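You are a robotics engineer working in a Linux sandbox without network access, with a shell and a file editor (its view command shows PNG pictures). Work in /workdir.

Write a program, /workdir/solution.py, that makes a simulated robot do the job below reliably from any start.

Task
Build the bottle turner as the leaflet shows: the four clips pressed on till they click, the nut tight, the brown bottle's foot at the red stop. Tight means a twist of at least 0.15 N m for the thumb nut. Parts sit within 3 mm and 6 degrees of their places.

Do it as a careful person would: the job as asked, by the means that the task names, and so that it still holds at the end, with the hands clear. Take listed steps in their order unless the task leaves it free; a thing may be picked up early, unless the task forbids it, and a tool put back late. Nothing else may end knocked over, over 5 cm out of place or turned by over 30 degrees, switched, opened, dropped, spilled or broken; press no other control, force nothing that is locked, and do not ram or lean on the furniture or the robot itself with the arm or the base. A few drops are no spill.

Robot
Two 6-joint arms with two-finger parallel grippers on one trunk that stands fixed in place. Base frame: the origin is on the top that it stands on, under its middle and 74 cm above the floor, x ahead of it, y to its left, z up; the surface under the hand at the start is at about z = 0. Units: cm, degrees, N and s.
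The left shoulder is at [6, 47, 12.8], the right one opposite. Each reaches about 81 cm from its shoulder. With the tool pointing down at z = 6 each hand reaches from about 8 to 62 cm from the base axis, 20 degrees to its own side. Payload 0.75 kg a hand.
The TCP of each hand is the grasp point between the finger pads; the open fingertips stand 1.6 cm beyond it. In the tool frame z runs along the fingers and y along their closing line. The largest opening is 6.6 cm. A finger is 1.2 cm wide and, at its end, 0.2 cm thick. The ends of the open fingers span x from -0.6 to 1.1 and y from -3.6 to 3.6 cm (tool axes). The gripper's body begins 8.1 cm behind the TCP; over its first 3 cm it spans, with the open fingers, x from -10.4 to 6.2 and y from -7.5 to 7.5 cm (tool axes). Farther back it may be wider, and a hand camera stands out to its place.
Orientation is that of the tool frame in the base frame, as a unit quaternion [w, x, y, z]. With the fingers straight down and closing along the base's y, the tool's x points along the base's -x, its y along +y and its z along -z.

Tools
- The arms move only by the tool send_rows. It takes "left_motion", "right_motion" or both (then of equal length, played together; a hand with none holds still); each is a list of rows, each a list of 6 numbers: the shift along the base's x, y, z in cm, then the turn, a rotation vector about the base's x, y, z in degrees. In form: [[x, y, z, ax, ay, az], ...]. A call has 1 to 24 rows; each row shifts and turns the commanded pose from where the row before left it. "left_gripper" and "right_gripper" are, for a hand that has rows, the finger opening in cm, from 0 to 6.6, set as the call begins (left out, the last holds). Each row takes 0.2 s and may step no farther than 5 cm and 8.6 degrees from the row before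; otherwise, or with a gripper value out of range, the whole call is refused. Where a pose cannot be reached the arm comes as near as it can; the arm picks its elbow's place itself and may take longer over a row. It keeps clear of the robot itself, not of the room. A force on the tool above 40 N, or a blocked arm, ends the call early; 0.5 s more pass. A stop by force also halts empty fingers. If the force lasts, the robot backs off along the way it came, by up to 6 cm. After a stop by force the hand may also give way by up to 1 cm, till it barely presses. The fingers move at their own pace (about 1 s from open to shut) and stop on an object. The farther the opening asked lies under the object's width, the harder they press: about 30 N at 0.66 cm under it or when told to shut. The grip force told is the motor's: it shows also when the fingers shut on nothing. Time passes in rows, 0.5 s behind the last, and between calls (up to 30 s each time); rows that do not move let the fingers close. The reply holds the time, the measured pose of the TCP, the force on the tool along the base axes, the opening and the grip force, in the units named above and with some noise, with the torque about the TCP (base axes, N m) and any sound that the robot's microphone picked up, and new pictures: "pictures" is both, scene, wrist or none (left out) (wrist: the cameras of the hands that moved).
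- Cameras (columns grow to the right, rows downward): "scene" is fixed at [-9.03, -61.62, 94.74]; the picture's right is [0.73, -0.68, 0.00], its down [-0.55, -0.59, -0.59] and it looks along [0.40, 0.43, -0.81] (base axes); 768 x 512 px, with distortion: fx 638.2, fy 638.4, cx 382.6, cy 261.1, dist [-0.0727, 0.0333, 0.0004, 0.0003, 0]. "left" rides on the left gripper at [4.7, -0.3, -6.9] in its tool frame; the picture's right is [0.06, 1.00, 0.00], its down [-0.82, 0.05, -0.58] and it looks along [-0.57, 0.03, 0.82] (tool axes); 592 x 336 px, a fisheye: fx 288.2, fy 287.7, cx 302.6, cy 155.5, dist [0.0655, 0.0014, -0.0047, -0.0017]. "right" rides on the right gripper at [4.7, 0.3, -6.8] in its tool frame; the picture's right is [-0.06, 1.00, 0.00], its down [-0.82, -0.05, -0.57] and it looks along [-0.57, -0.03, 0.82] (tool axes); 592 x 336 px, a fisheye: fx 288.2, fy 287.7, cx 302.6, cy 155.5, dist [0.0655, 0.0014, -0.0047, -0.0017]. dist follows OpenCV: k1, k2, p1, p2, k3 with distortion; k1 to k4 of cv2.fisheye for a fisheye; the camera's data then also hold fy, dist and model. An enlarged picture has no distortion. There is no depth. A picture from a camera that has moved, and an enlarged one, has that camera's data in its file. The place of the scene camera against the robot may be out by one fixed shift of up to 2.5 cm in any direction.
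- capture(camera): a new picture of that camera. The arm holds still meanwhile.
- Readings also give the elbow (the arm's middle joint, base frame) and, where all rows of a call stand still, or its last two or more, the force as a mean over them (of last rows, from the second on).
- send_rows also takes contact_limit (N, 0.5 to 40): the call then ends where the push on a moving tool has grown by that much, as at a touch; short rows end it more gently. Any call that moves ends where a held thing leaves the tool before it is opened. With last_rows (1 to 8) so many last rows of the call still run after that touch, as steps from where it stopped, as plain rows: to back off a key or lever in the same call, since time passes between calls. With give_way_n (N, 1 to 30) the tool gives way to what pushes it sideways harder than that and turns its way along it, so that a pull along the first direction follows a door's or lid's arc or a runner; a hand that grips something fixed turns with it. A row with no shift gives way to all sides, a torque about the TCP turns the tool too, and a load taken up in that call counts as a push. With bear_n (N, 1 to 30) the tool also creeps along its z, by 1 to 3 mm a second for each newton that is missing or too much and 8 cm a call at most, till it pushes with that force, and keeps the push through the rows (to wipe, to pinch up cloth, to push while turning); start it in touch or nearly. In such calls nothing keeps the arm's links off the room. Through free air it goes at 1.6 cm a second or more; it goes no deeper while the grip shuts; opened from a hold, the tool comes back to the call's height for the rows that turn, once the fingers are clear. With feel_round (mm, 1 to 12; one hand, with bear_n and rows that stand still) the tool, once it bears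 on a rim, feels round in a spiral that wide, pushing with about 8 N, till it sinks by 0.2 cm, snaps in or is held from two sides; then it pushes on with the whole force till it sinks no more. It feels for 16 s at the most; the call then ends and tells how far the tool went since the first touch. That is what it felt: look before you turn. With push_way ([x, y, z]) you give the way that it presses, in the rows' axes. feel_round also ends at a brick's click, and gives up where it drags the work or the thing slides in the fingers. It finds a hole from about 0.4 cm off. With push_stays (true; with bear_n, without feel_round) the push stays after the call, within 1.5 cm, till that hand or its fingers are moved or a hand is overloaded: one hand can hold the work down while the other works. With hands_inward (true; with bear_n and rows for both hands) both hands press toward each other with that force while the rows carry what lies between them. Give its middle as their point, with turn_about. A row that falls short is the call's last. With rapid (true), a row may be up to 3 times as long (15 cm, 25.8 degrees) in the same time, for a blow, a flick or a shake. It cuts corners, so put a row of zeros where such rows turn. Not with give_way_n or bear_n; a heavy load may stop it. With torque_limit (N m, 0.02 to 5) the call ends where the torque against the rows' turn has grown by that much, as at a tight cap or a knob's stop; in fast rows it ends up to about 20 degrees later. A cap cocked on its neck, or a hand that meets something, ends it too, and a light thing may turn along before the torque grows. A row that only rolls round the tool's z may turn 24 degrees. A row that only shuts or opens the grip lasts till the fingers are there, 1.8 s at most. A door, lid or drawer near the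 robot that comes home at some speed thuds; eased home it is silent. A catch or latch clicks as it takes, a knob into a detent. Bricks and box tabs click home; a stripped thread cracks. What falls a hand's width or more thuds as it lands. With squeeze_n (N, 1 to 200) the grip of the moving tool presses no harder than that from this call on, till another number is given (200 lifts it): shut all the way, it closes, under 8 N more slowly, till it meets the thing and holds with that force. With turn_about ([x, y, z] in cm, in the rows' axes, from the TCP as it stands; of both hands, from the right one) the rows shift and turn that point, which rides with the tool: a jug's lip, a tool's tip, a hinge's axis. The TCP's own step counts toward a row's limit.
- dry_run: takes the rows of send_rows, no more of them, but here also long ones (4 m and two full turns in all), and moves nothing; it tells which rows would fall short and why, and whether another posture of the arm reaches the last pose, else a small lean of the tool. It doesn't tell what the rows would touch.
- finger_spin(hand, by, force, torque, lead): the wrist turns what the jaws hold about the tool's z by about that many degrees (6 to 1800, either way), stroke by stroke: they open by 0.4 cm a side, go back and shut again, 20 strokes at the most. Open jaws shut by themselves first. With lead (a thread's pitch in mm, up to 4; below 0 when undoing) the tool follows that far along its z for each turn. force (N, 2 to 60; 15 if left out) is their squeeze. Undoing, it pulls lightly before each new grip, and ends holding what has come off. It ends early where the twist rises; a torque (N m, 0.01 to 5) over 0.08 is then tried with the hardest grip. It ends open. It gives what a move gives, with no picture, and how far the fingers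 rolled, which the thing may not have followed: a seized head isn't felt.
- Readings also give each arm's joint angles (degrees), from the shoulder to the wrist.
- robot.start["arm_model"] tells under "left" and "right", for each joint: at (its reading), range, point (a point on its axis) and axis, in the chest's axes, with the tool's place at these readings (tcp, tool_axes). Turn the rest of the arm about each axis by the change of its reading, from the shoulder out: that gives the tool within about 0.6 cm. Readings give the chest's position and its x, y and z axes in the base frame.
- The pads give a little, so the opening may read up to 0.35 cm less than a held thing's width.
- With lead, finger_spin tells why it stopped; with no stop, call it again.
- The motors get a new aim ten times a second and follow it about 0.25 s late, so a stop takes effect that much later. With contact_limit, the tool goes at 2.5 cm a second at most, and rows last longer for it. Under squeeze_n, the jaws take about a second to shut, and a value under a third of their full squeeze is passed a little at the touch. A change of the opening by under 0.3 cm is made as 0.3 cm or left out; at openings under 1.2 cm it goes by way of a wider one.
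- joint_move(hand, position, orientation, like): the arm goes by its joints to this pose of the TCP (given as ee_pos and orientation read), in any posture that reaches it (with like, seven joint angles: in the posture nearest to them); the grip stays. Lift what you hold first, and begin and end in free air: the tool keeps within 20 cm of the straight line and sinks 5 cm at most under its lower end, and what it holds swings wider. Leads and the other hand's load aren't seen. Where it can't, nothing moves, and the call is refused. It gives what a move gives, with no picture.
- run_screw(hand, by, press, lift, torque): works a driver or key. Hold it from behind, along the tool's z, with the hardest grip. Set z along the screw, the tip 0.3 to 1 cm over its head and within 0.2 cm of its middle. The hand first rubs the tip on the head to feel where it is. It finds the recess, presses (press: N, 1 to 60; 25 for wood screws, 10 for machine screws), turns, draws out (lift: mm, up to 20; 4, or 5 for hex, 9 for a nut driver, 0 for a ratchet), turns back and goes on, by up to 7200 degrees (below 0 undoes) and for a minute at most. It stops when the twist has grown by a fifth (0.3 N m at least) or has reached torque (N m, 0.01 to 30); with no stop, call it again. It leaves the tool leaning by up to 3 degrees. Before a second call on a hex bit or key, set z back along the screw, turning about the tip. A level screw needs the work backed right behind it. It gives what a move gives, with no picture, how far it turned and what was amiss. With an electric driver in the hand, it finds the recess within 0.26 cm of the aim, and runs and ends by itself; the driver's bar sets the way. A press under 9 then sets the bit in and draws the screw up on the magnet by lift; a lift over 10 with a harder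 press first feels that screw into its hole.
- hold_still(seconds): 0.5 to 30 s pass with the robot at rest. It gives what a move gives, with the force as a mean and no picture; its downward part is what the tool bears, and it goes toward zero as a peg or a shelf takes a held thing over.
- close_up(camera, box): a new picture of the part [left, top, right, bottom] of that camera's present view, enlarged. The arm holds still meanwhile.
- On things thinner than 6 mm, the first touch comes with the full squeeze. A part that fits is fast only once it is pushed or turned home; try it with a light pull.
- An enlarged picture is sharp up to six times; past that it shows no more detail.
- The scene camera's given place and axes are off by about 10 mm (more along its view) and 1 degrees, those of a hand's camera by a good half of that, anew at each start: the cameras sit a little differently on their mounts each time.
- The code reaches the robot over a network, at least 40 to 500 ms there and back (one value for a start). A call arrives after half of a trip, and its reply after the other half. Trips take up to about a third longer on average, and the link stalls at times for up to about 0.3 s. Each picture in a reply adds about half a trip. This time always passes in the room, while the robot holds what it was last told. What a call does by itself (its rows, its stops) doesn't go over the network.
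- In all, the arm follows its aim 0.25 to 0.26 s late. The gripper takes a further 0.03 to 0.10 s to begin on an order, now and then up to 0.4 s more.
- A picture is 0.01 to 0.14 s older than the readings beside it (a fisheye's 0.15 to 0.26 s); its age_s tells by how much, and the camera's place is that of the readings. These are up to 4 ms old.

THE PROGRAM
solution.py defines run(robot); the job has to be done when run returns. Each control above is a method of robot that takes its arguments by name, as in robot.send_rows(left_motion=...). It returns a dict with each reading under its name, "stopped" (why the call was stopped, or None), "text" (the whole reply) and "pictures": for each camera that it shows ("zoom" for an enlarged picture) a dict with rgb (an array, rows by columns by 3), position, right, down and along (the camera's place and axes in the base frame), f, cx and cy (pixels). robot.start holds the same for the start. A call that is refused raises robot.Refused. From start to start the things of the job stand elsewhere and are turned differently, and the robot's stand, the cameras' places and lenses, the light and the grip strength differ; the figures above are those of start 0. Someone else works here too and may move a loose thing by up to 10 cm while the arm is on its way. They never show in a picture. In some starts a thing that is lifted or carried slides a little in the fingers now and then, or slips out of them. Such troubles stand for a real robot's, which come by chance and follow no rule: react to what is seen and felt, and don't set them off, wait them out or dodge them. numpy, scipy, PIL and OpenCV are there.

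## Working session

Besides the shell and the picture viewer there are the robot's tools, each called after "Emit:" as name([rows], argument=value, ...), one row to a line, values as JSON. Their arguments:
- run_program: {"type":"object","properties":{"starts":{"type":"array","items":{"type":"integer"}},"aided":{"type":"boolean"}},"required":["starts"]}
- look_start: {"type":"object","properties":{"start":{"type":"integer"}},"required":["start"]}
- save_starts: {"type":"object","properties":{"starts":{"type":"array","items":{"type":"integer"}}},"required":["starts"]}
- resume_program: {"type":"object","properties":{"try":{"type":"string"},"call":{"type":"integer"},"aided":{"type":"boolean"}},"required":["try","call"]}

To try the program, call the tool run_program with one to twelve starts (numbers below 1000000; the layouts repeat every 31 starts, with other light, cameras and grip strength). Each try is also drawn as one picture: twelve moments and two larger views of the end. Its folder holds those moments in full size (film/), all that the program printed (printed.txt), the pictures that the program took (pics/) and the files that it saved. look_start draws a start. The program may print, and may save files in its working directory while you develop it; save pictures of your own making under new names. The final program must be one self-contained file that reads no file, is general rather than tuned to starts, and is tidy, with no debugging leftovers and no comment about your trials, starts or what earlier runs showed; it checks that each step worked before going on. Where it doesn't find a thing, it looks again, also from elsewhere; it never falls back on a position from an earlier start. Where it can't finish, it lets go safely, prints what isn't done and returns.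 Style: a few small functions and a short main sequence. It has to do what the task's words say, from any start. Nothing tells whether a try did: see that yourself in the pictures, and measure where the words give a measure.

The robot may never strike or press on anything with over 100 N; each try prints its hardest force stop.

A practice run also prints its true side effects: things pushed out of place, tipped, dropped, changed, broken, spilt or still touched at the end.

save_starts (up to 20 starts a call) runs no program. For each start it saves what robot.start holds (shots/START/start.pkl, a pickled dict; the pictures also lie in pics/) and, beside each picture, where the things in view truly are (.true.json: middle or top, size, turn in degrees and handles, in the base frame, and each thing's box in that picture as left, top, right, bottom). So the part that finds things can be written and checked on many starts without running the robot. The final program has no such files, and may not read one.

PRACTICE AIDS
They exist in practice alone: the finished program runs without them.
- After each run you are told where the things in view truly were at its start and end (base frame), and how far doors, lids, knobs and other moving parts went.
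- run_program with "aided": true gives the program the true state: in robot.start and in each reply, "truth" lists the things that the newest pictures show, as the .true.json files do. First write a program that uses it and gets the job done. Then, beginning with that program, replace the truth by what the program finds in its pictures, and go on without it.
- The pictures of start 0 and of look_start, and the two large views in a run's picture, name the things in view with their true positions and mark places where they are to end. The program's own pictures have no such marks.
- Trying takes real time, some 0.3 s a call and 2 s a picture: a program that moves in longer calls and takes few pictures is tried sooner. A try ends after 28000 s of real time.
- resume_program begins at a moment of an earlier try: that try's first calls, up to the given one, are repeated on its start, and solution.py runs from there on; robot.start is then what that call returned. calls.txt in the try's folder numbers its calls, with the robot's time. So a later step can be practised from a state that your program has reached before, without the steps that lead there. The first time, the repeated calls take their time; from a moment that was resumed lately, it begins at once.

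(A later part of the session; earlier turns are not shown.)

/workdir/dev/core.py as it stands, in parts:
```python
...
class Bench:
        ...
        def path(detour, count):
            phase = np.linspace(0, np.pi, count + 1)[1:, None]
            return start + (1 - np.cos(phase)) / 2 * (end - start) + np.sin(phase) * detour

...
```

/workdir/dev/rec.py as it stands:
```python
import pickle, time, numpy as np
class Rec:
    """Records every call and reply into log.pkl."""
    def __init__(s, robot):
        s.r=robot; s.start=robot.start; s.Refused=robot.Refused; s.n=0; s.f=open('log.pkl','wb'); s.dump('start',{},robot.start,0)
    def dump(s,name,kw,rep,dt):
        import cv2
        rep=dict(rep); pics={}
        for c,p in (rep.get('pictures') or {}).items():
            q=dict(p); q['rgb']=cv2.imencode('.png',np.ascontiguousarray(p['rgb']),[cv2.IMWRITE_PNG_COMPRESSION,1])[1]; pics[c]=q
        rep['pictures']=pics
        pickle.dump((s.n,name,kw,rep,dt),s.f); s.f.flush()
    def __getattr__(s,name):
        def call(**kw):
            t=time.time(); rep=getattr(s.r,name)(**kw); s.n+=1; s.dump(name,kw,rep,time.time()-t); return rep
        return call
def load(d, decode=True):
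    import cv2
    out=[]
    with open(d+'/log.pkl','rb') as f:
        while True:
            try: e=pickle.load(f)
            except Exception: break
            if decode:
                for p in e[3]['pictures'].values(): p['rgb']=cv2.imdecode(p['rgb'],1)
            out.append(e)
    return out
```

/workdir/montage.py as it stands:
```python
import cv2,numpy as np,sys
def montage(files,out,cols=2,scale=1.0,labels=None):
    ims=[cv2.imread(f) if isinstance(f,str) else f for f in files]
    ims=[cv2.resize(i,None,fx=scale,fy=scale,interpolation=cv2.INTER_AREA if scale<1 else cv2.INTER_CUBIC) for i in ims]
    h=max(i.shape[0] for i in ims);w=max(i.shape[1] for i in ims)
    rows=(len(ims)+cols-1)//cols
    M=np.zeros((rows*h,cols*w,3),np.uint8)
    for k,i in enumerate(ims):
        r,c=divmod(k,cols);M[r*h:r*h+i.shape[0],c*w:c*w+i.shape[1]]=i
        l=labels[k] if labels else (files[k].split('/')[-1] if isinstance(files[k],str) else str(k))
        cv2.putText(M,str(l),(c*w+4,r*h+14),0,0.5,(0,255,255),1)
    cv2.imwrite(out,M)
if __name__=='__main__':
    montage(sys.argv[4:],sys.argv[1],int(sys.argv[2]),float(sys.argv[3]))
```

```bash
cd /workdir; cat runs/016_start1/out.txt | grep -v '^base [lr]' | cut -c1-170
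```

```text
calib [ 31.04   3.47 -80.15   1.39  -0.42   0.36  -0.21   1.84  -1.02  -0.03   0.06   0.07   2.52  -2.5   -0.25] [1.3 0.5 0.9 1.9 0.7 0.9]
world shift [0.28 0.01 0.   0.   0.   0.85]
== SAVED 22 stop peg 31.6 54.2
plan 0.83 lean 29.999999999999996 1.8
see stop peg 1.00 1.66 179 [ 0.03 -0.18 -0.12 -0.05  0.08  3.43]
  settle 1 [ 0.05  0.05 -0.15]
  settle 2 [ 0.03 -0.01  0.06]
see stop peg 1.00 1.39 294 [-0.06  0.09  0.09 -0.21  0.09  1.07]
  settle 3 [-0.02  0.06  0.1 ]
grip 1.65 [ 0.    0.02 -0.12 -0.17 -0.02  0.04]
held 1.00 2.65 138 [ 0.01  0.05  0.02 -0.59 -0.08 -0.01]
base 1.00 0.99 950 [-0.14  0.07  0.03  0.08 -0.07 -0.04]
  settle 2 [-0.06 -0.16 -0.06]
held 1.00 2.67 138 [-0.   -0.   -0.   -0.22 -0.02 -0.45]
base 1.00 0.99 951 [ 0.01 -0.01  0.03  0.1  -0.05 -0.04]
  settle 2 [ 0.02 -0.02 -0.14]
  lower 0.64 [ 0.08  0.08  0.97  0.41 -0.19 -0.06] [2.3, 7.6, 5.8] None []
  lower -0.13 [-0.01  0.07  0.08  0.3  -0.22  0.29] [2.4, 6.6, 3.0] None []
base 0.99 0.98 824 [-0.01 -0.08 -0.01  0.05 -0.01  0.02]
final 1.00 1.67 181 [ 0.15  0.1  -0.15 -0.07 -0.09  0.57]
== SAVED 49 bearing block 31.6 101.6
plan 0.01 lean 6.000000000000016 2.2
see bearing block 0.87 1.30 302 [-0.36  0.01  0.15 -0.19 -0.22 -0.48]
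  settle 1 [-0.04 -0.06 -0.01]
  settle 1 [ 0.04 -0.03  0.01]
see bearing block 0.98 1.29 523 [-0.08 -0.    0.03 -0.04 -0.04  0.02]
  settle 0 [-0.01 -0.07 -0.01]
grip 2.08 [-0.05  0.05  0.02 -0.26  0.09  0.16]
held 0.58 1.20 495 [ 0.05 -0.04 -0.12  0.3  -0.04 -0.23]
base 1.00 0.99 1319 [ 0.23  0.09  0.05 -0.08 -0.29  0.14]
  settle 1 [0.19 0.   0.12]
held 0.50 1.14 500 [ 0.01 -0.   -0.01  0.05 -0.01  0.19]
base 1.00 0.99 1144 [-0.03  0.01  0.04 -0.06 -0.29  0.03]
  settle 1 [-0.04 -0.01  0.04]
  lower 0.46 [ 0.03 -0.03  0.46  0.02 -0.14  0.03] [0.1, -0.8, 2.9] None []
  lower -0.50 [ 0.06 -0.06  0.   -0.29 -0.33  0.13] [3.7, -4.1, 17.6] None []
base 1.00 0.99 1273 [ 0.01 -0.04  0.05 -0.09 -0.27 -0.08]
final 0.72 1.28 246 [-0.09  0.23  0.1  -0.09 -0.08  0.45]
== SAVED 68 bearing block 136.4 101.6
plan 0.01 lean 7.016709298534876e-15 1.4
see bearing block 0.87 1.17 254 [-0.12  0.09  0.14 -0.08 -0.19 -0.2 ]
  settle 1 [-0.01 -0.19  0.08]
  settle 1 [-0.02 -0.06  0.1 ]
see bearing block 1.00 1.28 442 [-0.03  0.05 -0.03 -0.06 -0.29  0.02]
  settle 0 [-0.04 -0.02  0.03]
grip 1.27 [ 0.   -0.03 -0.03 -0.09 -0.62  0.25]
held 0.63 1.17 441 [-0.03  0.04 -0.07  0.02  0.03 -0.18]
base 0.77 0.76 1170 [-0.05  0.05  0.17  0.18 -0.02  0.15]
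  settle 1 [ 0.08 -0.06  0.01]
held 0.67 1.17 441 [-0.   -0.    0.    0.03 -0.02 -0.  ]
base 0.92 0.85 1032 [-0.07  0.02  0.26 -0.6   0.71 -0.06]
  settle 3 [ 0.01 -0.03 -0.14]
  lower 0.64 [ 0.04  0.16  0.82  0.19 -0.21  0.22] [2.8, -7.0, 13.6] None []
  lower -0.28 [ 0.15 -0.01 -0.25 -0.3  -0.01  0.11] [1.1, -3.0, 3.6] None []
base 1.00 0.86 1472 [ 0.15 -0.07  0.06 -0.18 -0.27 -0.03]
final 0.89 1.47 167 [-0.03  0.02  0.08  1.23 -0.56 -0.03]
== SAVED 89 bearing block 171.8 101.6
plan 0.67 lean -12.00000000000001 1.4
see bearing block 0.82 1.29 215 [-0.09 -0.01  0.04 -0.11 -0.21  0.29]
  settle 1 [ 0.07 -0.02  0.06]
  settle 1 [-0.02 -0.09 -0.12]
see bearing block 0.84 1.39 382 [-0.    0.05 -0.02 -0.1  -0.1   0.07]
  settle 0 [-0.02 -0.04 -0.15]
grip 1.27 [-0.04 -0.06  0.14  0.32 -0.16 -0.12]
held 0.45 1.31 362 [-0.11  0.07 -0.13 -0.27 -0.42 -0.06]
base 0.93 0.95 681 [-0.06  0.11  0.04 -0.02 -0.24  0.16]
  settle 1 [ 0.01 -0.11  0.05]
held 0.45 1.33 363 [ 0.    0.   -0.   -0.01  0.01 -0.  ]
base 0.94 0.95 684 [-0.01 -0.    0.04 -0.04 -0.29 -0.  ]
  settle 1 [ 0.01 -0.06  0.  ]
  lower 0.50 [ 0.03 -0.02  0.61  0.1   0.16  0.15] [0.7, -1.0, 5.2] None []
  lower -0.49 [ 0.   -0.01  0.04 -0.17 -0.09 -0.27] [1.4, 0.7, 16.6] None []
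base 0.94 0.95 509 [-0.   -0.04  0.06 -0.03 -0.21 -0.01]
final 0.93 1.41 186 [-0.15 -0.13  0.26 -0.1   0.04 -0.45]
== SAVED 107 bearing block 203.8 101.6
plan 0.65 lean -12.00000000000001 1.4
see bearing block 0.86 1.43 213 [-0.07  0.15  0.11  0.03 -0.32 -0.07]
  settle 1 [ 0.    0.   -0.02]
  settle 1 [-0.01  0.04  0.03]
see bearing block 0.87 1.41 388 [-0.06  0.01 -0.01 -0.09 -0.2   0.04]
  settle 0 [-0.09  0.05 -0.01]
grip 1.27 [ 0.06  0.07  0.03  0.16  0.03 -0.21]
held 0.46 1.21 378 [-0.08 -0.06 -0.11 -0.18 -0.26  0.23]
base 0.95 0.93 537 [-0.29 -0.16 -0.06 -0.17  0.08 -0.53]
  settle 2 [-0.04  0.02 -0.05]
held 0.45 1.20 378 [ 0.   -0.   -0.    0.02  0.04  0.02]
base 0.92 0.90 507 [-0.    0.22 -0.1  -0.   -0.02  0.37]
  settle 3 [-0.08  0.09 -0.08]
  lower 0.58 [ 0.03 -0.03  0.51  0.02  0.1  -0.08] [-0.3, -1.3, 4.1] None []
  lower -0.50 [ 0.1  -0.11  0.13 -0.19 -0.16 -0.1 ] [-3.7, 1.0, 21.9] None []
base 0.96 0.96 582 [ 0.02 -0.04 -0.11 -0.08 -0.06 -0.02]
final 0.95 1.63 191 [ 0.07  0.21  0.22  0.18 -0.05 -0.23]
== SAVED 130 roller 241.0 101.6
plan 0.25 lean 7.016709298534876e-15 2.8
see roller 1.00 1.02 685 [-0.22  0.24  0.16  0.05  0.05  0.29]
  settle 1 [ 0.03 -0.03  0.06]
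  settle 1 [-0.03 -0.04  0.09]
see roller 1.00 0.99 839 [-0.07 -0.02  0.09 -0.2  -0.02  0.05]
  settle 2 [-0.    0.08 -0.13]
grip 2.67 [-0.08 -0.02  0.13 -0.11 -0.3  -0.08]
held 0.88 0.95 780 [-0.04  0.03  0.01  0.01  0.16  0.03]
base 0.99 0.99 764 [ 0.21 -0.05  0.02 -0.09 -0.16  0.05]
  settle 1 [ 0.08 -0.12  0.2 ]
held 0.90 0.96 780 [0.01 0.   0.   0.   0.01 0.  ]
base 0.99 0.99 817 [ 0.02 -0.02  0.02 -0.11 -0.17 -0.  ]
  settle 3 [-0.01 -0.01  0.08]
  lower 1.42 [ 0.08 -0.12  1.54 -0.18 -0.19  0.13] [0.9, -1.2, 3.4] None []
  lower 0.44 [ 0.07 -0.08  0.55 -0.18 -0.19  0.13] [0.5, -1.2, 3.4] None []
  lower -0.50 [ 0.1  -0.14 -0.   -0.25 -0.28  0.14] [2.0, -3.6, 15.3] None []
base 1.00 0.99 1058 [ 0.01 -0.03  0.04 -0.09 -0.19 -0.03]
final 0.99 1.02 669 [ 0.2   0.25 -0.01 -0.27 -0.23  0.18]
== SAVED 155 roller 284.2 101.6
plan 0.27 lean 7.016709298534876e-15 2.8
see roller 0.98 0.99 678 [-0.24  0.27  0.13 -0.07  0.02  0.32]
  settle 1 [-0.03  0.11 -0.12]
  settle 1 [0.01 0.08 0.1 ]
see roller 1.00 0.99 846 [-0.05  0.05  0.02 -0.06  0.01  0.02]
  settle 1 [-0.06 -0.02  0.09]
grip 2.67 [ 0.   -0.06 -0.09 -0.06 -0.09  0.11]
held 0.10 0.14 426 [ 0.06  0.2   0.81  0.16 -2.48  2.41]
base 1.00 1.00 135 [-0.18  0.12 -0.05  0.07  0.01  0.06]
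  settle 2 [ 0.09  0.12 -0.13]
held 0.03 0.07 427 [-0.01  0.   -0.03 -0.   -0.26  0.  ]
base 1.00 1.00 458 [ 0.18 -0.06  0.03 -0.12 -0.06 -0.05]
  settle 3 [-0.04 -0.    0.12]
  lower 1.38 [-0.01  0.03  1.36  0.04  0.03  0.02] [1.0, -1.6, 4.3] None []
  lower 0.26 [-0.05  0.06  0.32  0.05  0.03  0.02] [0.7, -1.5, 3.8] None []
  lower -0.50 [-0.05  0.04 -0.45  0.12  0.12  0.03] [1.1, -2.2, 4.8] None []
base 0.98 0.99 1033 [-0.   -0.08  0.05 -0.08 -0.09 -0.03]
final 0.02 0.15 701 [-0.02  0.04 -0.08  0.    0.21 -0.38]
== SAVED 178 clip 321.7 101.6
plan 1.08 lean 7.016709298534876e-15 2.9
see clip 0.97 1.31 247 [-0.38  0.02 -0.03 -0.07  0.05 -0.41]
  settle 1 [ 0.14  0.08 -0.03]
  settle 1 [ 0.07 -0.   -0.08]
see clip 0.60 1.04 403 [-0.03 -0.06  0.04 -0.08 -0.08 -0.29]
  settle 0 [ 0.04 -0.08 -0.06]
grip 2.78 [-0.08  0.04  0.06 -0.01 -0.36 -0.01]
held 0.95 1.25 300 [ 0.08 -0.03 -0.21 -0.04 -4.31  0.03]
base 1.00 0.99 787 [ 0.1   0.    0.01 -0.12 -0.2  -0.05]
host 0.80 1.51 94 [ 0.09  0.01  0.07 -0.24  1.89 -0.  ]
  settle 1 [-0.15 -0.11 -0.01]
held 0.92 1.20 300 [-0.   -0.02 -0.03 -0.12 -0.98 -0.33]
base 0.98 0.98 736 [-0.01 -0.02  0.01 -0.15 -0.16 -0.  ]
host 0.86 1.74 58 [ 0.07  0.01  0.06 -0.23  2.08 -0.11]
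  settle 2 [-0.08 -0.04  0.  ]
  lower 0.40 [ 0.01  0.02  0.38 -0.07  0.04  0.14] [2.7, -3.1, 6.2] None []
  lower -0.50 [ 0.05 -0.13  0.33 -0.76 -0.43  0.14] [5.8, -11.9, 18.2] None []
  lower -0.50 [ 0.06 -0.18  0.34 -0.76 -0.43  0.14] [4.1, -9.0, 16.9] None []
  lower -0.50 [ 0.09 -0.2   0.34 -0.76 -0.43  0.14] [6.9, -13.3, 17.7] None []
  lower -0.50 [ 0.08 -0.16  0.33 -0.76 -0.43  0.14] [4.0, -8.2, 16.4] None []
  bear [ 0.08 -0.16  0.34 -0.76 -0.43  0.14] None [4.62, -8.81, 16.24] []
  bear [ 0.14 -0.32  0.23 -1.85 -1.    0.06] None [4.24, -9.37, 23.75] ['heard: snap']
base 1.00 0.96 1005 [ 0.2  -0.33  0.12 -0.14 -0.12 -0.03]
host 0.00 0.00 0 [0. 0. 0. 0. 0. 0.]
final 0.93 1.34 225 [ 0.04  0.3  -0.02 -0.05  0.22  0.02]
== SAVED 202 clip 362.4 101.6
plan 1.36 lean 7.016709298534876e-15 2.9
see clip 0.98 1.27 243 [-0.04  0.09 -0.11  0.14 -0.07  0.13]
  settle 1 [ 0.06 -0.08  0.08]
  settle 1 [ 0.05 -0.09  0.04]
see clip 0.74 1.25 406 [ 0.03  0.16 -0.01  0.05  0.04  0.07]
  settle 0 [ 0.05  0.05 -0.  ]
grip 2.78 [-0.07 -0.    0.   -0.03 -0.04 -0.06]
held 0.63 1.47 288 [ 0.1   0.   -0.08 -0.02  1.75 -0.46]
base 1.00 0.99 1133 [-0.17  0.31 -0.15  0.14  0.03  0.04]
host 1.00 1.57 128 [-0.05  0.02  0.06 -0.75 -1.48  0.38]
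  settle 1 [ 0.02  0.07 -0.17]
held 0.64 1.38 289 [ 0.   -0.   -0.    0.05 -0.25 -0.11]
base 1.00 0.99 1024 [-0.03  0.06  0.06 -0.01 -0.15  0.03]
host 1.00 1.53 84 [-0.07  0.01  0.08 -0.44 -1.01 -0.01]
  settle 2 [-0.06 -0.06  0.05]
  lower 0.35 [ 0.04  0.05  0.29 -0.12  0.22 -0.1 ] [1.0, -2.0, 4.2] None []
  lower -0.50 [ 0.11 -0.17  0.11 -0.74 -0.16 -0.1 ] [0.9, -3.9, 13.5] None []
  bear [ 0.14 -0.24  0.07 -1.07 -0.19 -0.1 ] None [1.48, -4.05, 15.0] []
  bear [ 0.23 -0.67  0.01 -2.72 -0.9  -0.26] None [1.47, -4.62, 23.74] []
base 0.99 0.99 1260 [-0.01 -0.05  0.05 -0.03 -0.1  -0.03]
host 0.00 0.00 0 [0. 0. 0. 0. 0. 0.]
final 0.96 1.58 171 [-0.37 -0.24  0.14 -0.03 -1.5   0.74]
== SAVED 226 clip 407.2 101.6
plan 3.24 lean 29.999999999999996 2.9
see clip 0.72 0.97 282 [-0.4  -0.12 -0.03 -0.03  0.03 -0.58]
  settle 3 [ 0.17 -0.27 -1.63]
  settle 3 [-0.97 -1.64 -5.98]
see clip 0.74 0.94 325 [-0.   -0.02 -0.03 -0.05 -0.04  0.08]
  settle 3 [-1.57 -2.23 -6.34]
grip 0.0 [ 1.66  0.11  6.66 -1.7   6.48  0.66]
held 0.11 0.40 280 [-1.21 -0.03  0.08  0.15 -7.46  0.29]
base 0.91 0.92 556 [ 0.13  0.13 -0.06  0.14 -0.34  0.53]
host 0.00 0.00 0 [0. 0. 0. 0. 0. 0.]
  settle 3 [-0.26 -2.75 -2.32]
held 0.03 0.40 277 [-0.14 -0.32  0.17  1.44 -0.95 -0.45]
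base 0.98 0.95 878 [-0.16 -0.   -0.    0.08 -0.35 -0.18]
host 0.62 1.44 98 [-0.11  0.01 -0.01 -0.44 -0.21 -0.49]
  settle 3 [ 1.29 -2.9   0.19]
  lower 0.21 [-1.63  2.48  0.2   2.22  3.68 -0.7 ] [1.8, 1.2, 5.3] None []
  bear [-1.69  2.41 -2.68  2.12  3.71 -0.71] None [0.53, 0.2, 4.79] []
  bear [-1.67  2.26 -6.18  1.96  3.71 -0.88] None [0.73, 0.34, 4.97] []
base 0.99 0.97 388 [-0.05 -0.02  0.1  -0.07 -0.37  0.02]
host 0.00 0.00 0 [0. 0. 0. 0. 0. 0.]
final 0.00 0.00 0 [0. 0. 0. 0. 0. 0.]
== SAVED 265 catch pan 478.7 101.6
plan 0.40 lean 7.016709298534876e-15 5.6
see catch pan 0.94 0.82 1473 [-0.11  0.12 -0.05 -0.01  0.01  0.56]
  settle 1 [-0.    0.04  0.05]
  settle 1 [-0.04 -0.04 -0.13]
see catch pan 0.86 0.74 2302 [-0.04 -0.    0.02  0.12 -0.01 -0.09]
  settle 0 [-0.   -0.02 -0.11]
grip 5.48 [ 0.01  0.    0.11  0.1  -0.1   0.18]
held 0.82 0.70 2238 [-0.03 -0.01 -0.06  0.17 -0.14  0.09]
base 0.95 0.93 866 [-0.15  0.01  0.03  0.11  0.02 -0.3 ]
  settle 1 [-0.02 -0.14 -0.09]
held 0.83 0.70 2238 [ 0.   -0.   -0.    0.11 -0.    0.02]
base 0.97 0.96 728 [-0.03 -0.02 -0.01  0.1   0.05 -0.04]
  settle 1 [ 0.01  0.01 -0.01]
  lower 0.51 [ 0.01 -0.01  1.1   0.07  0.11 -0.01] [3.1, 5.4, 16.6] None []
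  feel [ 0.16  0.14 -0.1   0.65 -1.29 -0.19] stopped in row 3 (right hand): it sank and bears again, or is held from two sides; the commanded pose is now the measured one
base 0.99 0.98 1099 [ 0.08  0.03  0.02  0.13  0.02 -0.03]
final 0.93 0.84 1421 [ 0.09  0.17 -0.07 -0.42  0.09 -0.27]
== SAVED 283 hopper post 478.7 514.4
plan 0.09 lean 12.0 2.2
see hopper post 0.75 1.61 308 [-0.07 -0.07  0.21 -0.33 -0.02  0.08]
  settle 1 [ 0.07  0.1  -0.1 ]
  settle 2 [-0.07  0.02 -0.14]
see hopper post 0.74 1.53 531 [-0.03  0.03  0.03  0.01 -0.06  0.11]
  settle 1 [-0.07 -0.02 -0.06]
grip 2.08 [ 0.12 -0.04  0.04  0.18  0.3  -0.09]
held 0.68 1.43 618 [ 0.05  0.03  0.05 -0.08  0.22  0.03]
base 0.99 0.96 861 [ 0.14 -0.12 -0.1  -0.23 -0.07 -0.02]
  settle 3 [0.06 0.   0.1 ]
held 0.67 1.44 618 [ 0.02  0.   -0.    0.    0.09  0.03]
base 0.98 0.96 818 [-0.01  0.01 -0.09 -0.18 -0.12  0.05]
  settle 2 [-0.05 -0.06  0.04]
  lower 2.66 [-0.07  0.01  2.78  0.44 -0.25 -0.01] [7.9, 12.2, 1.0] None []
  lower 1.68 [-0.07  0.01  1.77  0.4  -0.03  0.14] [2.5, 4.8, 5.0] None []
  lower 0.67 [-0.05  0.02  0.77  0.32 -0.25 -0.05] [2.8, 2.3, 3.9] None []
  lower -0.33 [ 0.    0.1   0.25  0.79 -0.21 -0.18] [6.4, 9.5, 15.9] None []
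  lower -0.50 [ 0.07  0.13  0.25  0.7  -0.66 -0.08] [4.9, 6.8, 16.4] None []
base 0.98 0.97 736 [ 0.04 -0.01 -0.09 -0.17 -0.07 -0.05]
final 0.99 1.78 303 [ 0.11  0.07  0.28 -0.15 -0.02  0.  ]
== SAVED 310 bottle 478.7 556.5
plan 0.20 lean 12.0 5.8
see bottle 0.57 0.55 1015 [-0.24  0.13 -0.2   0.07  0.08 -0.04]
  settle 3 [ 0.16 -0.    0.17]
  settle 2 [-0.01 -0.   -0.08]
see bottle 0.48 0.54 1278 [0.01 0.01 0.08 0.51 0.27 0.37]
  settle 0 [ 0.03  0.04 -0.02]
grip 5.7 [-0.01 -0.05  0.04 -0.3  -0.36 -0.17]
held 0.61 0.55 1292 [-0.01  0.04  0.18 -0.01 -0.01  0.06]
base 1.00 1.00 185 [-0.12 -0.02  0.01  0.    0.05 -0.04]
  settle 2 [ 0.03 -0.09 -0.17]
held 0.59 0.55 1291 [-0.01  0.    0.01 -0.08 -0.05 -0.01]
base 1.00 1.00 260 [-0.02  0.01  0.1   0.04 -0.03 -0.08]
  settle 3 [-0.16  0.06 -0.03]
  lower 3.03 [-0.05  0.    3.2   0.14  0.05 -0.13] [5.7, 11.7, 1.7] None []
  lower 2.10 [-0.05  0.    2.4   0.06  0.08  0.14] [2.6, 3.8, 2.6] None []
  lower 1.30 [-0.05 -0.02  1.57 -0.03 -0.   -0.02] [2.0, 2.9, 2.3] None []
  lower 0.47 [-0.14 -0.05  0.66  0.04  0.08 -0.17] [1.1, 5.1, 2.2] None []
  lower -0.44 [-0.1  -0.09 -0.16 -0.04  0.08  0.26] [1.2, 3.2, 2.5] None []
base 0.88 0.90 572 [-0.04  0.16  0.01  0.06 -0.01  0.03]
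final 0.31 0.37 1022 [-0.23  0.09  0.14  0.01 -5.73 -1.49]
== SAVED 338 hopper arm 478.7 600.4
plan 0.88 lean 12.0 3
see hopper arm 0.99 0.98 583 [-0.13 -0.19 -0.04 -0.05  0.03  0.01]
  settle 3 [ 0.35  0.33 -0.13]
  settle 3 [ 0.   -0.03 -0.03]
see hopper arm 1.00 0.96 872 [-0.04  0.03  0.02 -0.12  0.08  0.11]
  settle 0 [-0.02  0.06 -0.01]
grip 2.89 [ 0.06 -0.04  0.01 -0.11 -0.22 -0.23]
held 0.95 0.94 757 [ 0.08 -0.   -0.03 -0.02  0.17 -0.7 ]
base 1.00 1.00 357 [ 0.11 -0.13  0.   -0.1  -0.09  0.15]
  settle 3 [-0.06 -0.   -0.26]
held 0.94 0.95 746 [ 0.    0.   -0.   -0.06 -0.06  0.05]
base 1.00 1.00 384 [ 0.01 -0.03 -0.01 -0.06 -0.07  0.03]
  settle 1 [ 0.04 -0.07 -0.03]
  lower 1.33 [ 0.19 -0.03  1.45 -0.09 -0.29 -0.29] [6.0, 9.7, 4.4] None []
  lower 0.35 [ 0.02  0.02  0.52  0.09 -0.04 -0.01] [9.3, 15.7, 3.0] None []
  lower -0.50 [ 0.09  0.07  0.09  0.5  -0.69 -0.14] [5.5, 9.9, 16.9] None []
base 1.00 1.00 444 [ 0.06  0.02  0.   -0.02 -0.07 -0.  ]
final 1.00 0.92 594 [ 0.15  0.01 -0.16  6.79  0.38  0.09]
== SAVED 365 end 478.7 643.5
```

```bash
cd /workdir && cat runs/016_start13/out.txt | grep -v '^base [lr]' | grep -v settle | cut -c1-130 | head -120; python3 - <<'E'
import sys; sys.path.insert(0,'/workdir/dev')
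from rec import load
import numpy as np
log=load('runs/016_start1',False)
for e in log[226:242]:
    if e[1]=='send_rows': print(e[0],len(e[2]['left_motion']),e[3]['left_ee_pos'],e[3]['left_joint angles'],[l for l in e[3]['text'].split('\n') if not l.startswith(('left_','right_','chest','clock','left joints'))])
E
```

```text
calib [  31.69    7.15 -107.76   -0.22    0.4     1.16    2.36   -1.69   -3.36    0.73   -0.31    0.16   -0.12   -0.18   -0.27] [ 
world shift [-0.55 -0.35  0.    0.    0.    1.24]
== SAVED 23 stop peg 30.2 61.2
plan 2.02 lean 42.000000000000014 1.8
see stop peg 1.00 1.68 178 [-0.24 -0.5  -0.02 -0.13  0.24 -0.62]
see stop peg 0.97 1.68 277 [-0.06  0.07  0.09 -0.14  0.06 -0.38]
grip 1.65 [-0.07  0.02  0.09  0.07 -0.13  0.43]
held 0.94 3.57 107 [-0.    0.04  0.1   0.26 -0.4   0.58]
base 1.00 0.99 863 [ 0.22  0.    0.07 -0.01 -0.12 -0.29]
held 0.94 3.59 107 [ 0.01 -0.   -0.01  0.3   0.09  0.36]
base 1.00 0.99 893 [-0.01  0.    0.15  0.02 -0.14 -0.01]
  lower 0.48 [ 0.11  0.11  1.03  0.56 -0.15  0.12] [1.2, 3.2, 5.3] None []
  feel [ 0.09  0.15 -0.35  2.01 -0.04 -0.7 ] None []
base 1.00 0.99 712 [-0.01 -0.04  0.12  0.03 -0.09 -0.01]
final 1.00 1.67 182 [ 0.2  -0.24 -0.12  0.03 -0.04 -0.11]
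== SAVED 52 bearing block 30.2 125.1
plan 0.01 lean 7.016709298534876e-15 2.2
see bearing block 0.20 0.47 265 [ 0.25 -1.14  0.11 -0.64 -0.2  -2.68]
see bearing block 0.12 0.33 382 [ 0.51 -0.26 -0.16 -0.16 -0.27 -1.4 ]
grip 0.0 [ 0.26 -0.62 -0.77  1.52  1.14  0.12]
held 0.00 0.19 248 [ 0.04 -0.05 -0.1  -0.46  0.55 -0.09]
base 0.45 0.43 953 [ 0.35 -0.55  0.51 -0.14 -0.29  0.24]
held 0.00 0.28 247 [-0.01  0.01  0.01 -0.21 -0.08 -0.24]
base 0.48 0.48 846 [-0.12 -0.53  0.49 -0.12 -0.05  0.13]
  lower 0.40 [0.12 0.01 0.29 0.15 0.03 0.1 ] [0.7, -1.8, 4.9] None []
  lower -0.50 [-0.01 -0.08 -0.75  0.52  0.29 -0.11] [-1.3, 2.6, 2.5] None []
base 0.42 0.43 1304 [ 0.07 -0.08  0.53 -0.05  0.01 -0.07]
final 0.00 0.37 194 [-0.01 -0.1   0.06  0.56 -0.08  0.56]
== SAVED 82 bearing block 170.9 125.1
plan 0.10 lean 6.000000000000016 2.2
see bearing block 0.90 1.72 231 [ 1.05  1.61  0.35  0.06 -0.12 -0.01]
see bearing block 0.80 1.18 378 [-0.17 -0.    0.08 -0.1   0.15 -0.24]
grip 1.94 [ 0.04  0.04  0.12  0.18  0.13 -0.03]
held 0.80 0.93 390 [-0.11 -0.27  0.06 -0.5  -0.27 -2.32]
base 0.93 0.87 1086 [ 0.41  0.16  0.33 -0.41  0.5  -0.04]
held 0.76 0.93 391 [ 0.01  0.01 -0.   -0.22  0.19 -0.55]
base 0.94 0.89 1079 [-0.05  0.05  0.36 -0.4   0.58  0.03]
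  lower 0.40 [-0.03  0.12  0.49 -0.05  0.15 -0.03] [2.1, -2.0, 3.2] None []
  lower -0.50 [-0.02  0.01  0.01 -0.13 -0.16 -0.09] [3.0, -7.0, 16.9] None []
base 0.95 0.88 1371 [ 0.03 -0.12  0.46 -0.34  0.73 -0.06]
final 0.80 1.37 231 [ 0.23 -0.24  0.12  0.62  0.48  0.59]
== SAVED 102 bearing block 205.4 125.1
plan 0.52 lean -6.000000000000002 1.4
see bearing block 0.87 1.23 235 [ 0.25 -0.24  0.54  0.08  0.33 -0.72]
see bearing block 0.99 1.34 400 [-0.1   0.05  0.14  0.3   0.34  0.08]
grip 1.33 [ 0.06  0.07 -0.05 -0.02  0.33 -0.22]
held 0.44 1.30 325 [-0.02 -0.33 -0.12  0.41  0.19 -0.62]
base 0.68 0.61 655 [-0.84  1.52  0.41  0.67  0.18  0.11]
held 0.46 1.32 326 [ 0.02 -0.01 -0.02  0.07  0.03  0.02]
base 0.86 0.83 490 [-0.    0.03  0.45  0.45  0.19  0.11]
  lower 0.47 [ 0.02 -0.01  0.51 -0.05  0.07 -0.12] [1.2, -3.0, 3.9] None []
  lower -0.50 [ 0.04 -0.05  0.05 -0.06  0.07 -0.15] [1.6, -2.3, 18.9] None []
base 0.86 0.83 455 [ 0.04 -0.03  0.42  0.15 -0.2  -0.12]
final 0.32 0.51 195 [-0.91 -0.06 -0.58  0.5  -3.46 -0.24]
== SAVED 124 bearing block 239.9 125.1
plan 0.75 lean -12.00000000000001 1.4
see bearing block 0.98 1.29 219 [ 0.61  0.72  0.43  0.16 -0.82 -0.51]
see bearing block 0.84 1.11 401 [-0.22 -0.04  0.42 -0.    0.25  0.55]
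grip 1.29 [-0.06  0.06 -0.01 -0.02 -0.02  0.05]
held 0.61 1.25 300 [ 0.08 -0.34 -0.05  0.33  0.41 -0.  ]
base 0.70 0.53 753 [ 1.73 -0.12  0.58  0.04 -0.48 -0.92]
held 0.60 1.31 300 [ 0.01 -0.02  0.    0.17  0.1   0.03]
base 0.47 0.46 522 [ 0.07  0.1   0.03  0.05 -0.01  0.65]
  lower 0.51 [ 0.04 -0.06  0.78 -0.54 -0.27  0.03] [1.1, -0.4, 12.4] None []
  lower -0.32 [ 0.27 -0.14  0.76 -0.81 -0.9   0.11] [-4.1, 3.5, 25.9] None []
  feel [ 0.4  -0.09  0.76 -0.17 -0.22  0.07] None []
  lower -0.34 [ 0.3  -0.02  0.77 -0.35 -0.29  0.41] [5.4, -4.0, 15.4] None []
  feel [ 0.33 -0.1   0.77  0.44 -0.34  0.48] None []
  lower -0.33 [ 0.28 -0.11  0.76 -0.15 -0.46  0.29] [6.6, 1.3, 15.8] None []
  feel [ 0.26  0.08  0.75 -1.66  0.67 -1.23] None []
  lower -0.35 [ 0.28  0.04  0.78  0.11 -0.04 -0.02] [-6.6, -3.4, 15.3] None []
  feel [ 0.16  0.01  0.76  0.25 -1.47  0.76] None []
base 0.62 0.58 625 [-0.03 -0.14  0.06 -0.11 -0.04 -0.19]
final 0.32 0.83 145 [ 0.12 -0.21  0.06  0.8   4.64  1.05]
== SAVED 152 roller 346.3 125.1
plan 0.25 lean 7.016709298534876e-15 2.8
see roller 0.73 0.83 672 [ 1.07  0.32  0.3   0.07 -0.27 -0.01]
see roller 0.85 0.86 825 [-0.16 -0.01  0.13  0.1   0.08 -0.03]
grip 2.56 [ 0.08  0.04 -0.03 -0.02  0.1   0.2 ]
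held 0.05 0.12 394 [-0.01 -0.06 -0.   -0.04 -1.52 -0.52]
base 0.88 0.86 551 [-0.81  0.26  0.44  0.19  0.4   0.5 ]
held 0.02 0.10 375 [ 0.    0.07 -0.03  0.05 -0.24  0.8 ]
base 0.88 0.86 571 [ 0.01 -0.01  0.5   0.09  0.03 -0.08]
  lower 1.59 [-0.1   0.03  1.71 -0.22  0.   -0.08] [1.7, -1.1, 3.9] None []
  lower 0.61 [-0.16  0.07  0.7  -0.17 -0.07 -0.15] [1.3, -1.7, 3.7] None []
  lower -0.40 [-0.06 -0.04 -0.29 -0.18 -0.06 -0.21] [1.2, -1.1, 3.5] None []
base 0.92 0.88 1140 [ 0.33  0.9   0.49  0.11 -0.06  0.02]
final 0.02 0.09 650 [-0.   -0.2  -0.01 -0.01 -0.03 -1.92]
== SAVED 176 roller 381.6 125.1
plan 0.25 lean 7.016709298534876e-15 2.8
see roller 0.89 0.85 655 [ 1.65 -0.26  0.22 -0.15 -0.38  0.07]
see roller 0.84 0.84 831 [-0.07 -0.03  0.15 -0.32  0.05 -0.12]
grip 2.59 [-0.08  0.    0.07 -0.14 -0.04 -0.49]
held 0.00 0.12 374 [0.   0.   0.02 0.   0.37 0.07]
base 0.84 0.83 369 [-0.05 -0.03  0.48 -0.16 -0.33  0.1 ]
held 0.01 0.14 373 [-0.   -0.02  0.01 -0.01  0.03 -0.11]
base 0.84 0.82 331 [-0.09 -0.03  0.48 -0.26 -0.32  0.02]
  lower 1.62 [-0.1   0.11  1.65  0.14  0.19  0.05] [1.3, -1.3, 4.4] None []
  lower 0.55 [-0.07  0.06  0.58  0.28  0.18 -0.11] [-0.2, -0.5, 4.0] None []
  lower -0.50 [-0.05  0.06 -0.35  0.07  0.08  0.17] [1.3, -1.2, 5.4] None []
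base 0.96 0.93 897 [ 0.13  0.23  0.49 -0.02 -0.28 -0.02]
final 0.02 0.14 669 [-0.01 -0.08 -0.03 -0.02  0.1  -0.22]
== SAVED 202 clip 423.7 125.1
228 24 [29.8, 40.05, 9.28] [4.3, -4.0, 0.0, 124.7, 15.4, 76.0, -118.7] []
229 12 [21.42, 44.16, 6.82] [-14.3, -15.3, 0.0, 144.4, 20.1, 73.3, -148.3] []
231 5 [20.68, 43.37, 5.16] [-12.7, -13.8, 0.0, 147.4, 21.2, 69.1, -149.0] ["left hand out of reach, approached as far as the arm can: row 3 (row 3: the arm would meet the robot's body; short by 0.7 cm and 0.0 degrees)"]
232 3 [20.58, 43.29, 5.18] [-12.7, -13.8, 0.0, 147.4, 21.3, 69.4, -149.2] ["left hand out of reach, approached as far as the arm can: row 2 (row 2: the arm would meet the robot's body; short by 0.6 cm and 0.0 degrees)"]
233 3 [20.38, 43.12, 5.3] [-12.7, -13.7, 0.0, 147.4, 21.6, 70.2, -149.2] ["left hand out of reach, approached as far as the arm can: row 2 (row 2: the arm would meet the robot's body; short by 0.5 cm and 0.0 degrees)"]
234 3 [20.07, 42.98, 5.58] [-12.7, -13.5, 0.0, 147.1, 21.7, 71.8, -149.0] ["left hand out of reach, approached as far as the arm can: row 2 (row 2: the arm would meet the robot's body; short by 0.7 cm and 1.0 degrees)"]
235 6 [19.98, 42.97, 5.69] [-12.8, -13.3, 0.0, 147.0, 21.7, 72.4, -149.1] ["left hand out of reach, approached as far as the arm can: row 1 (row 1: the arm would meet the robot's body; short by 0.7 cm and 3.0 degrees)"]
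236 6 [20.17, 43.03, 6.52] [-13.3, -13.3, 0.0, 145.4, 21.7, 75.3, -149.5] ["left hand out of reach, approached as far as the arm can: row 5 (row 5: the arm would meet the robot's body; short by 0.8 cm and 1.0 degrees)"]
237 7 [19.93, 42.8, 7.19] [-13.5, -13.0, 0.0, 144.6, 22.1, 78.1, -149.8] ["left hand out of reach, approached as far as the arm can: row 6 (row 6: the arm would meet the robot's body; short by 0.8 cm and 1.0 degrees)"]
238 8 [20.49, 43.2, 7.44] [-14.4, -12.7, 0.0, 143.4, 21.8, 78.5, -150.0] []
240 9 [20.85, 43.46, 7.61] [-14.9, -12.1, 0.0, 142.5, 21.7, 79.1, -150.0] []
241 9 [20.96, 43.68, 7.64] [-15.5, -12.0, 0.0, 142.3, 21.5, 79.2, -149.9] []
```

View /workdir/runs/016_start1/film.png

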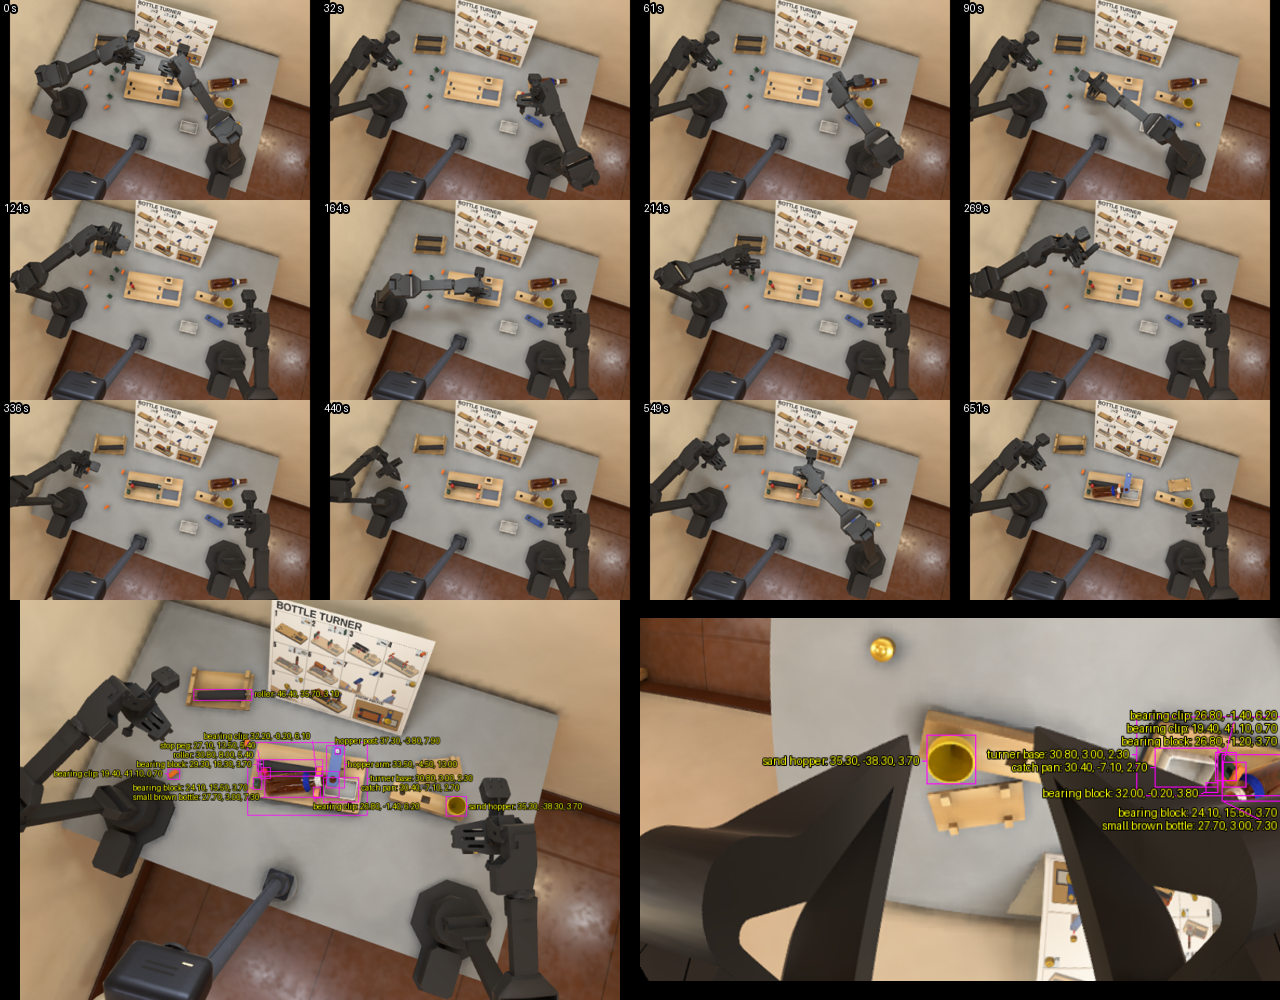

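```bash
cd /workdir && head -7 runs/016_start13/out.txt | cut -c1-250; python3 - <<'E'
import sys; sys.path.insert(0,'/workdir/dev')
from tools import *
ims=[];lab=[]
for s,rng in ((1,range(136,142)),(1,range(158,168)),(13,range(155,166))):
    log=load(f'runs/016_start{s}')
    for e in [log[k] for k in rng]:
        if e[1]=='send_rows': print(e[0],len(e[2]['left_motion']),e[3]['left_ee_pos'],e[3]['left_gripper_width'],e[3]['left_finger_force'],e[3]['left_ft_force'],e[3]['stopped'],[l for l in e[3]['text'].split('\n') if not l.startswith(('left_','right_','chest','clock','left joints'))])
        elif e[1]=='close_up': ims.append(e[3]['pictures']['zoom']['rgb'][:,:,::-1].copy()); lab.append('%d %d'%(s,e[0]))
for e in log[:14]:
    if e[1]=='close_up': ims.append(e[3]['pictures']['zoom']['rgb'][:,:,::-1].copy()); lab.append('%d %d'%(s,e[0]))
montage(ims,'tmp/m.png',4,.6,lab)
E
```

```text
base left 0.97
base left 0.99
base left 0.95
base right 1.0
base right 1.0
base right 1.0
calib [  31.69    7.15 -107.76   -0.22    0.4     1.16    2.36   -1.69   -3.36    0.73   -0.31    0.16   -0.12   -0.18   -0.27] [ 2.3  4.4 12.   1.2  0.6  0.8]
136 4 [51.95, 38.95, 2.86] 4.37 0.0 [2.1, -0.5, 3.2] None []
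138 2 [51.76, 38.97, 2.9] 4.37 0.0 [12.1, -2.2, -3.1] None []
139 2 [51.84, 38.82, 3.17] 4.37 0.0 [-0.1, 0.2, -6.5] None []
140 2 [51.89, 38.83, 3.24] 2.67 33.4 [2.8, -1.0, 0.6] None []
141 6 [51.85, 38.88, 6.94] 2.67 32.6 [0.2, -0.9, -7.6] None []
158 5 [45.75, 36.79, 5.88] 4.37 0.0 [1.5, 0.7, 5.4] None []
159 4 [45.71, 36.81, 2.85] 4.37 0.1 [0.7, -0.5, 3.3] None []
161 2 [45.73, 36.96, 2.88] 4.37 0.2 [11.2, -3.3, -3.1] None []
162 2 [45.71, 36.96, 2.9] 2.67 32.8 [8.8, -2.6, -0.3] None []
163 6 [45.6, 36.98, 6.78] 2.67 33.5 [0.1, -0.6, -8.2] None []
164 24 [44.22, 33.65, 22.19] 0.0 25.6 [2.6, 0.0, 1.6] stopped in row 7 (left hand): the held thing left the tool; the commanded pose is now the measured one ['heard: thud', 'stopped in row 7 (left hand): the held thing left the tool; the commanded pose is now the measured one']
166 24 [31.27, 15.16, 14.54] 0.0 26.3 [-5.4, 8.1, -3.9] None []
167 13 [24.89, 6.07, 10.58] 0.0 25.9 [-4.2, 10.4, -3.1] None []
156 5 [44.46, 37.39, 6.84] 4.38 0.1 [1.6, -0.9, 4.8] None []
157 4 [44.66, 37.25, 4.04] 4.38 0.1 [0.9, 0.6, 3.5] None []
159 2 [44.43, 37.32, 3.99] 4.38 0.0 [8.4, -1.7, -4.0] None []
160 2 [44.49, 37.18, 4.15] 4.38 0.0 [0.0, -1.0, -5.6] None []
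161 2 [44.67, 37.17, 4.3] 2.56 32.1 [4.1, -0.7, 0.1] None []
162 6 [44.75, 37.15, 6.55] 0.0 24.1 [-2.6, 0.7, -0.4] stopped in row 3 (left hand): the held thing left the tool; the commanded pose is now the measured one ['stopped in row 3 (left hand): the held thing left the tool; the commanded pose is now the measured one']
163 24 [35.95, 16.66, 29.9] 0.0 24.9 [-5.1, 6.7, -6.1] None []
164 9 [35.52, 11.08, 11.88] 0.0 24.8 [-7.7, 8.5, -2.6] None []
```

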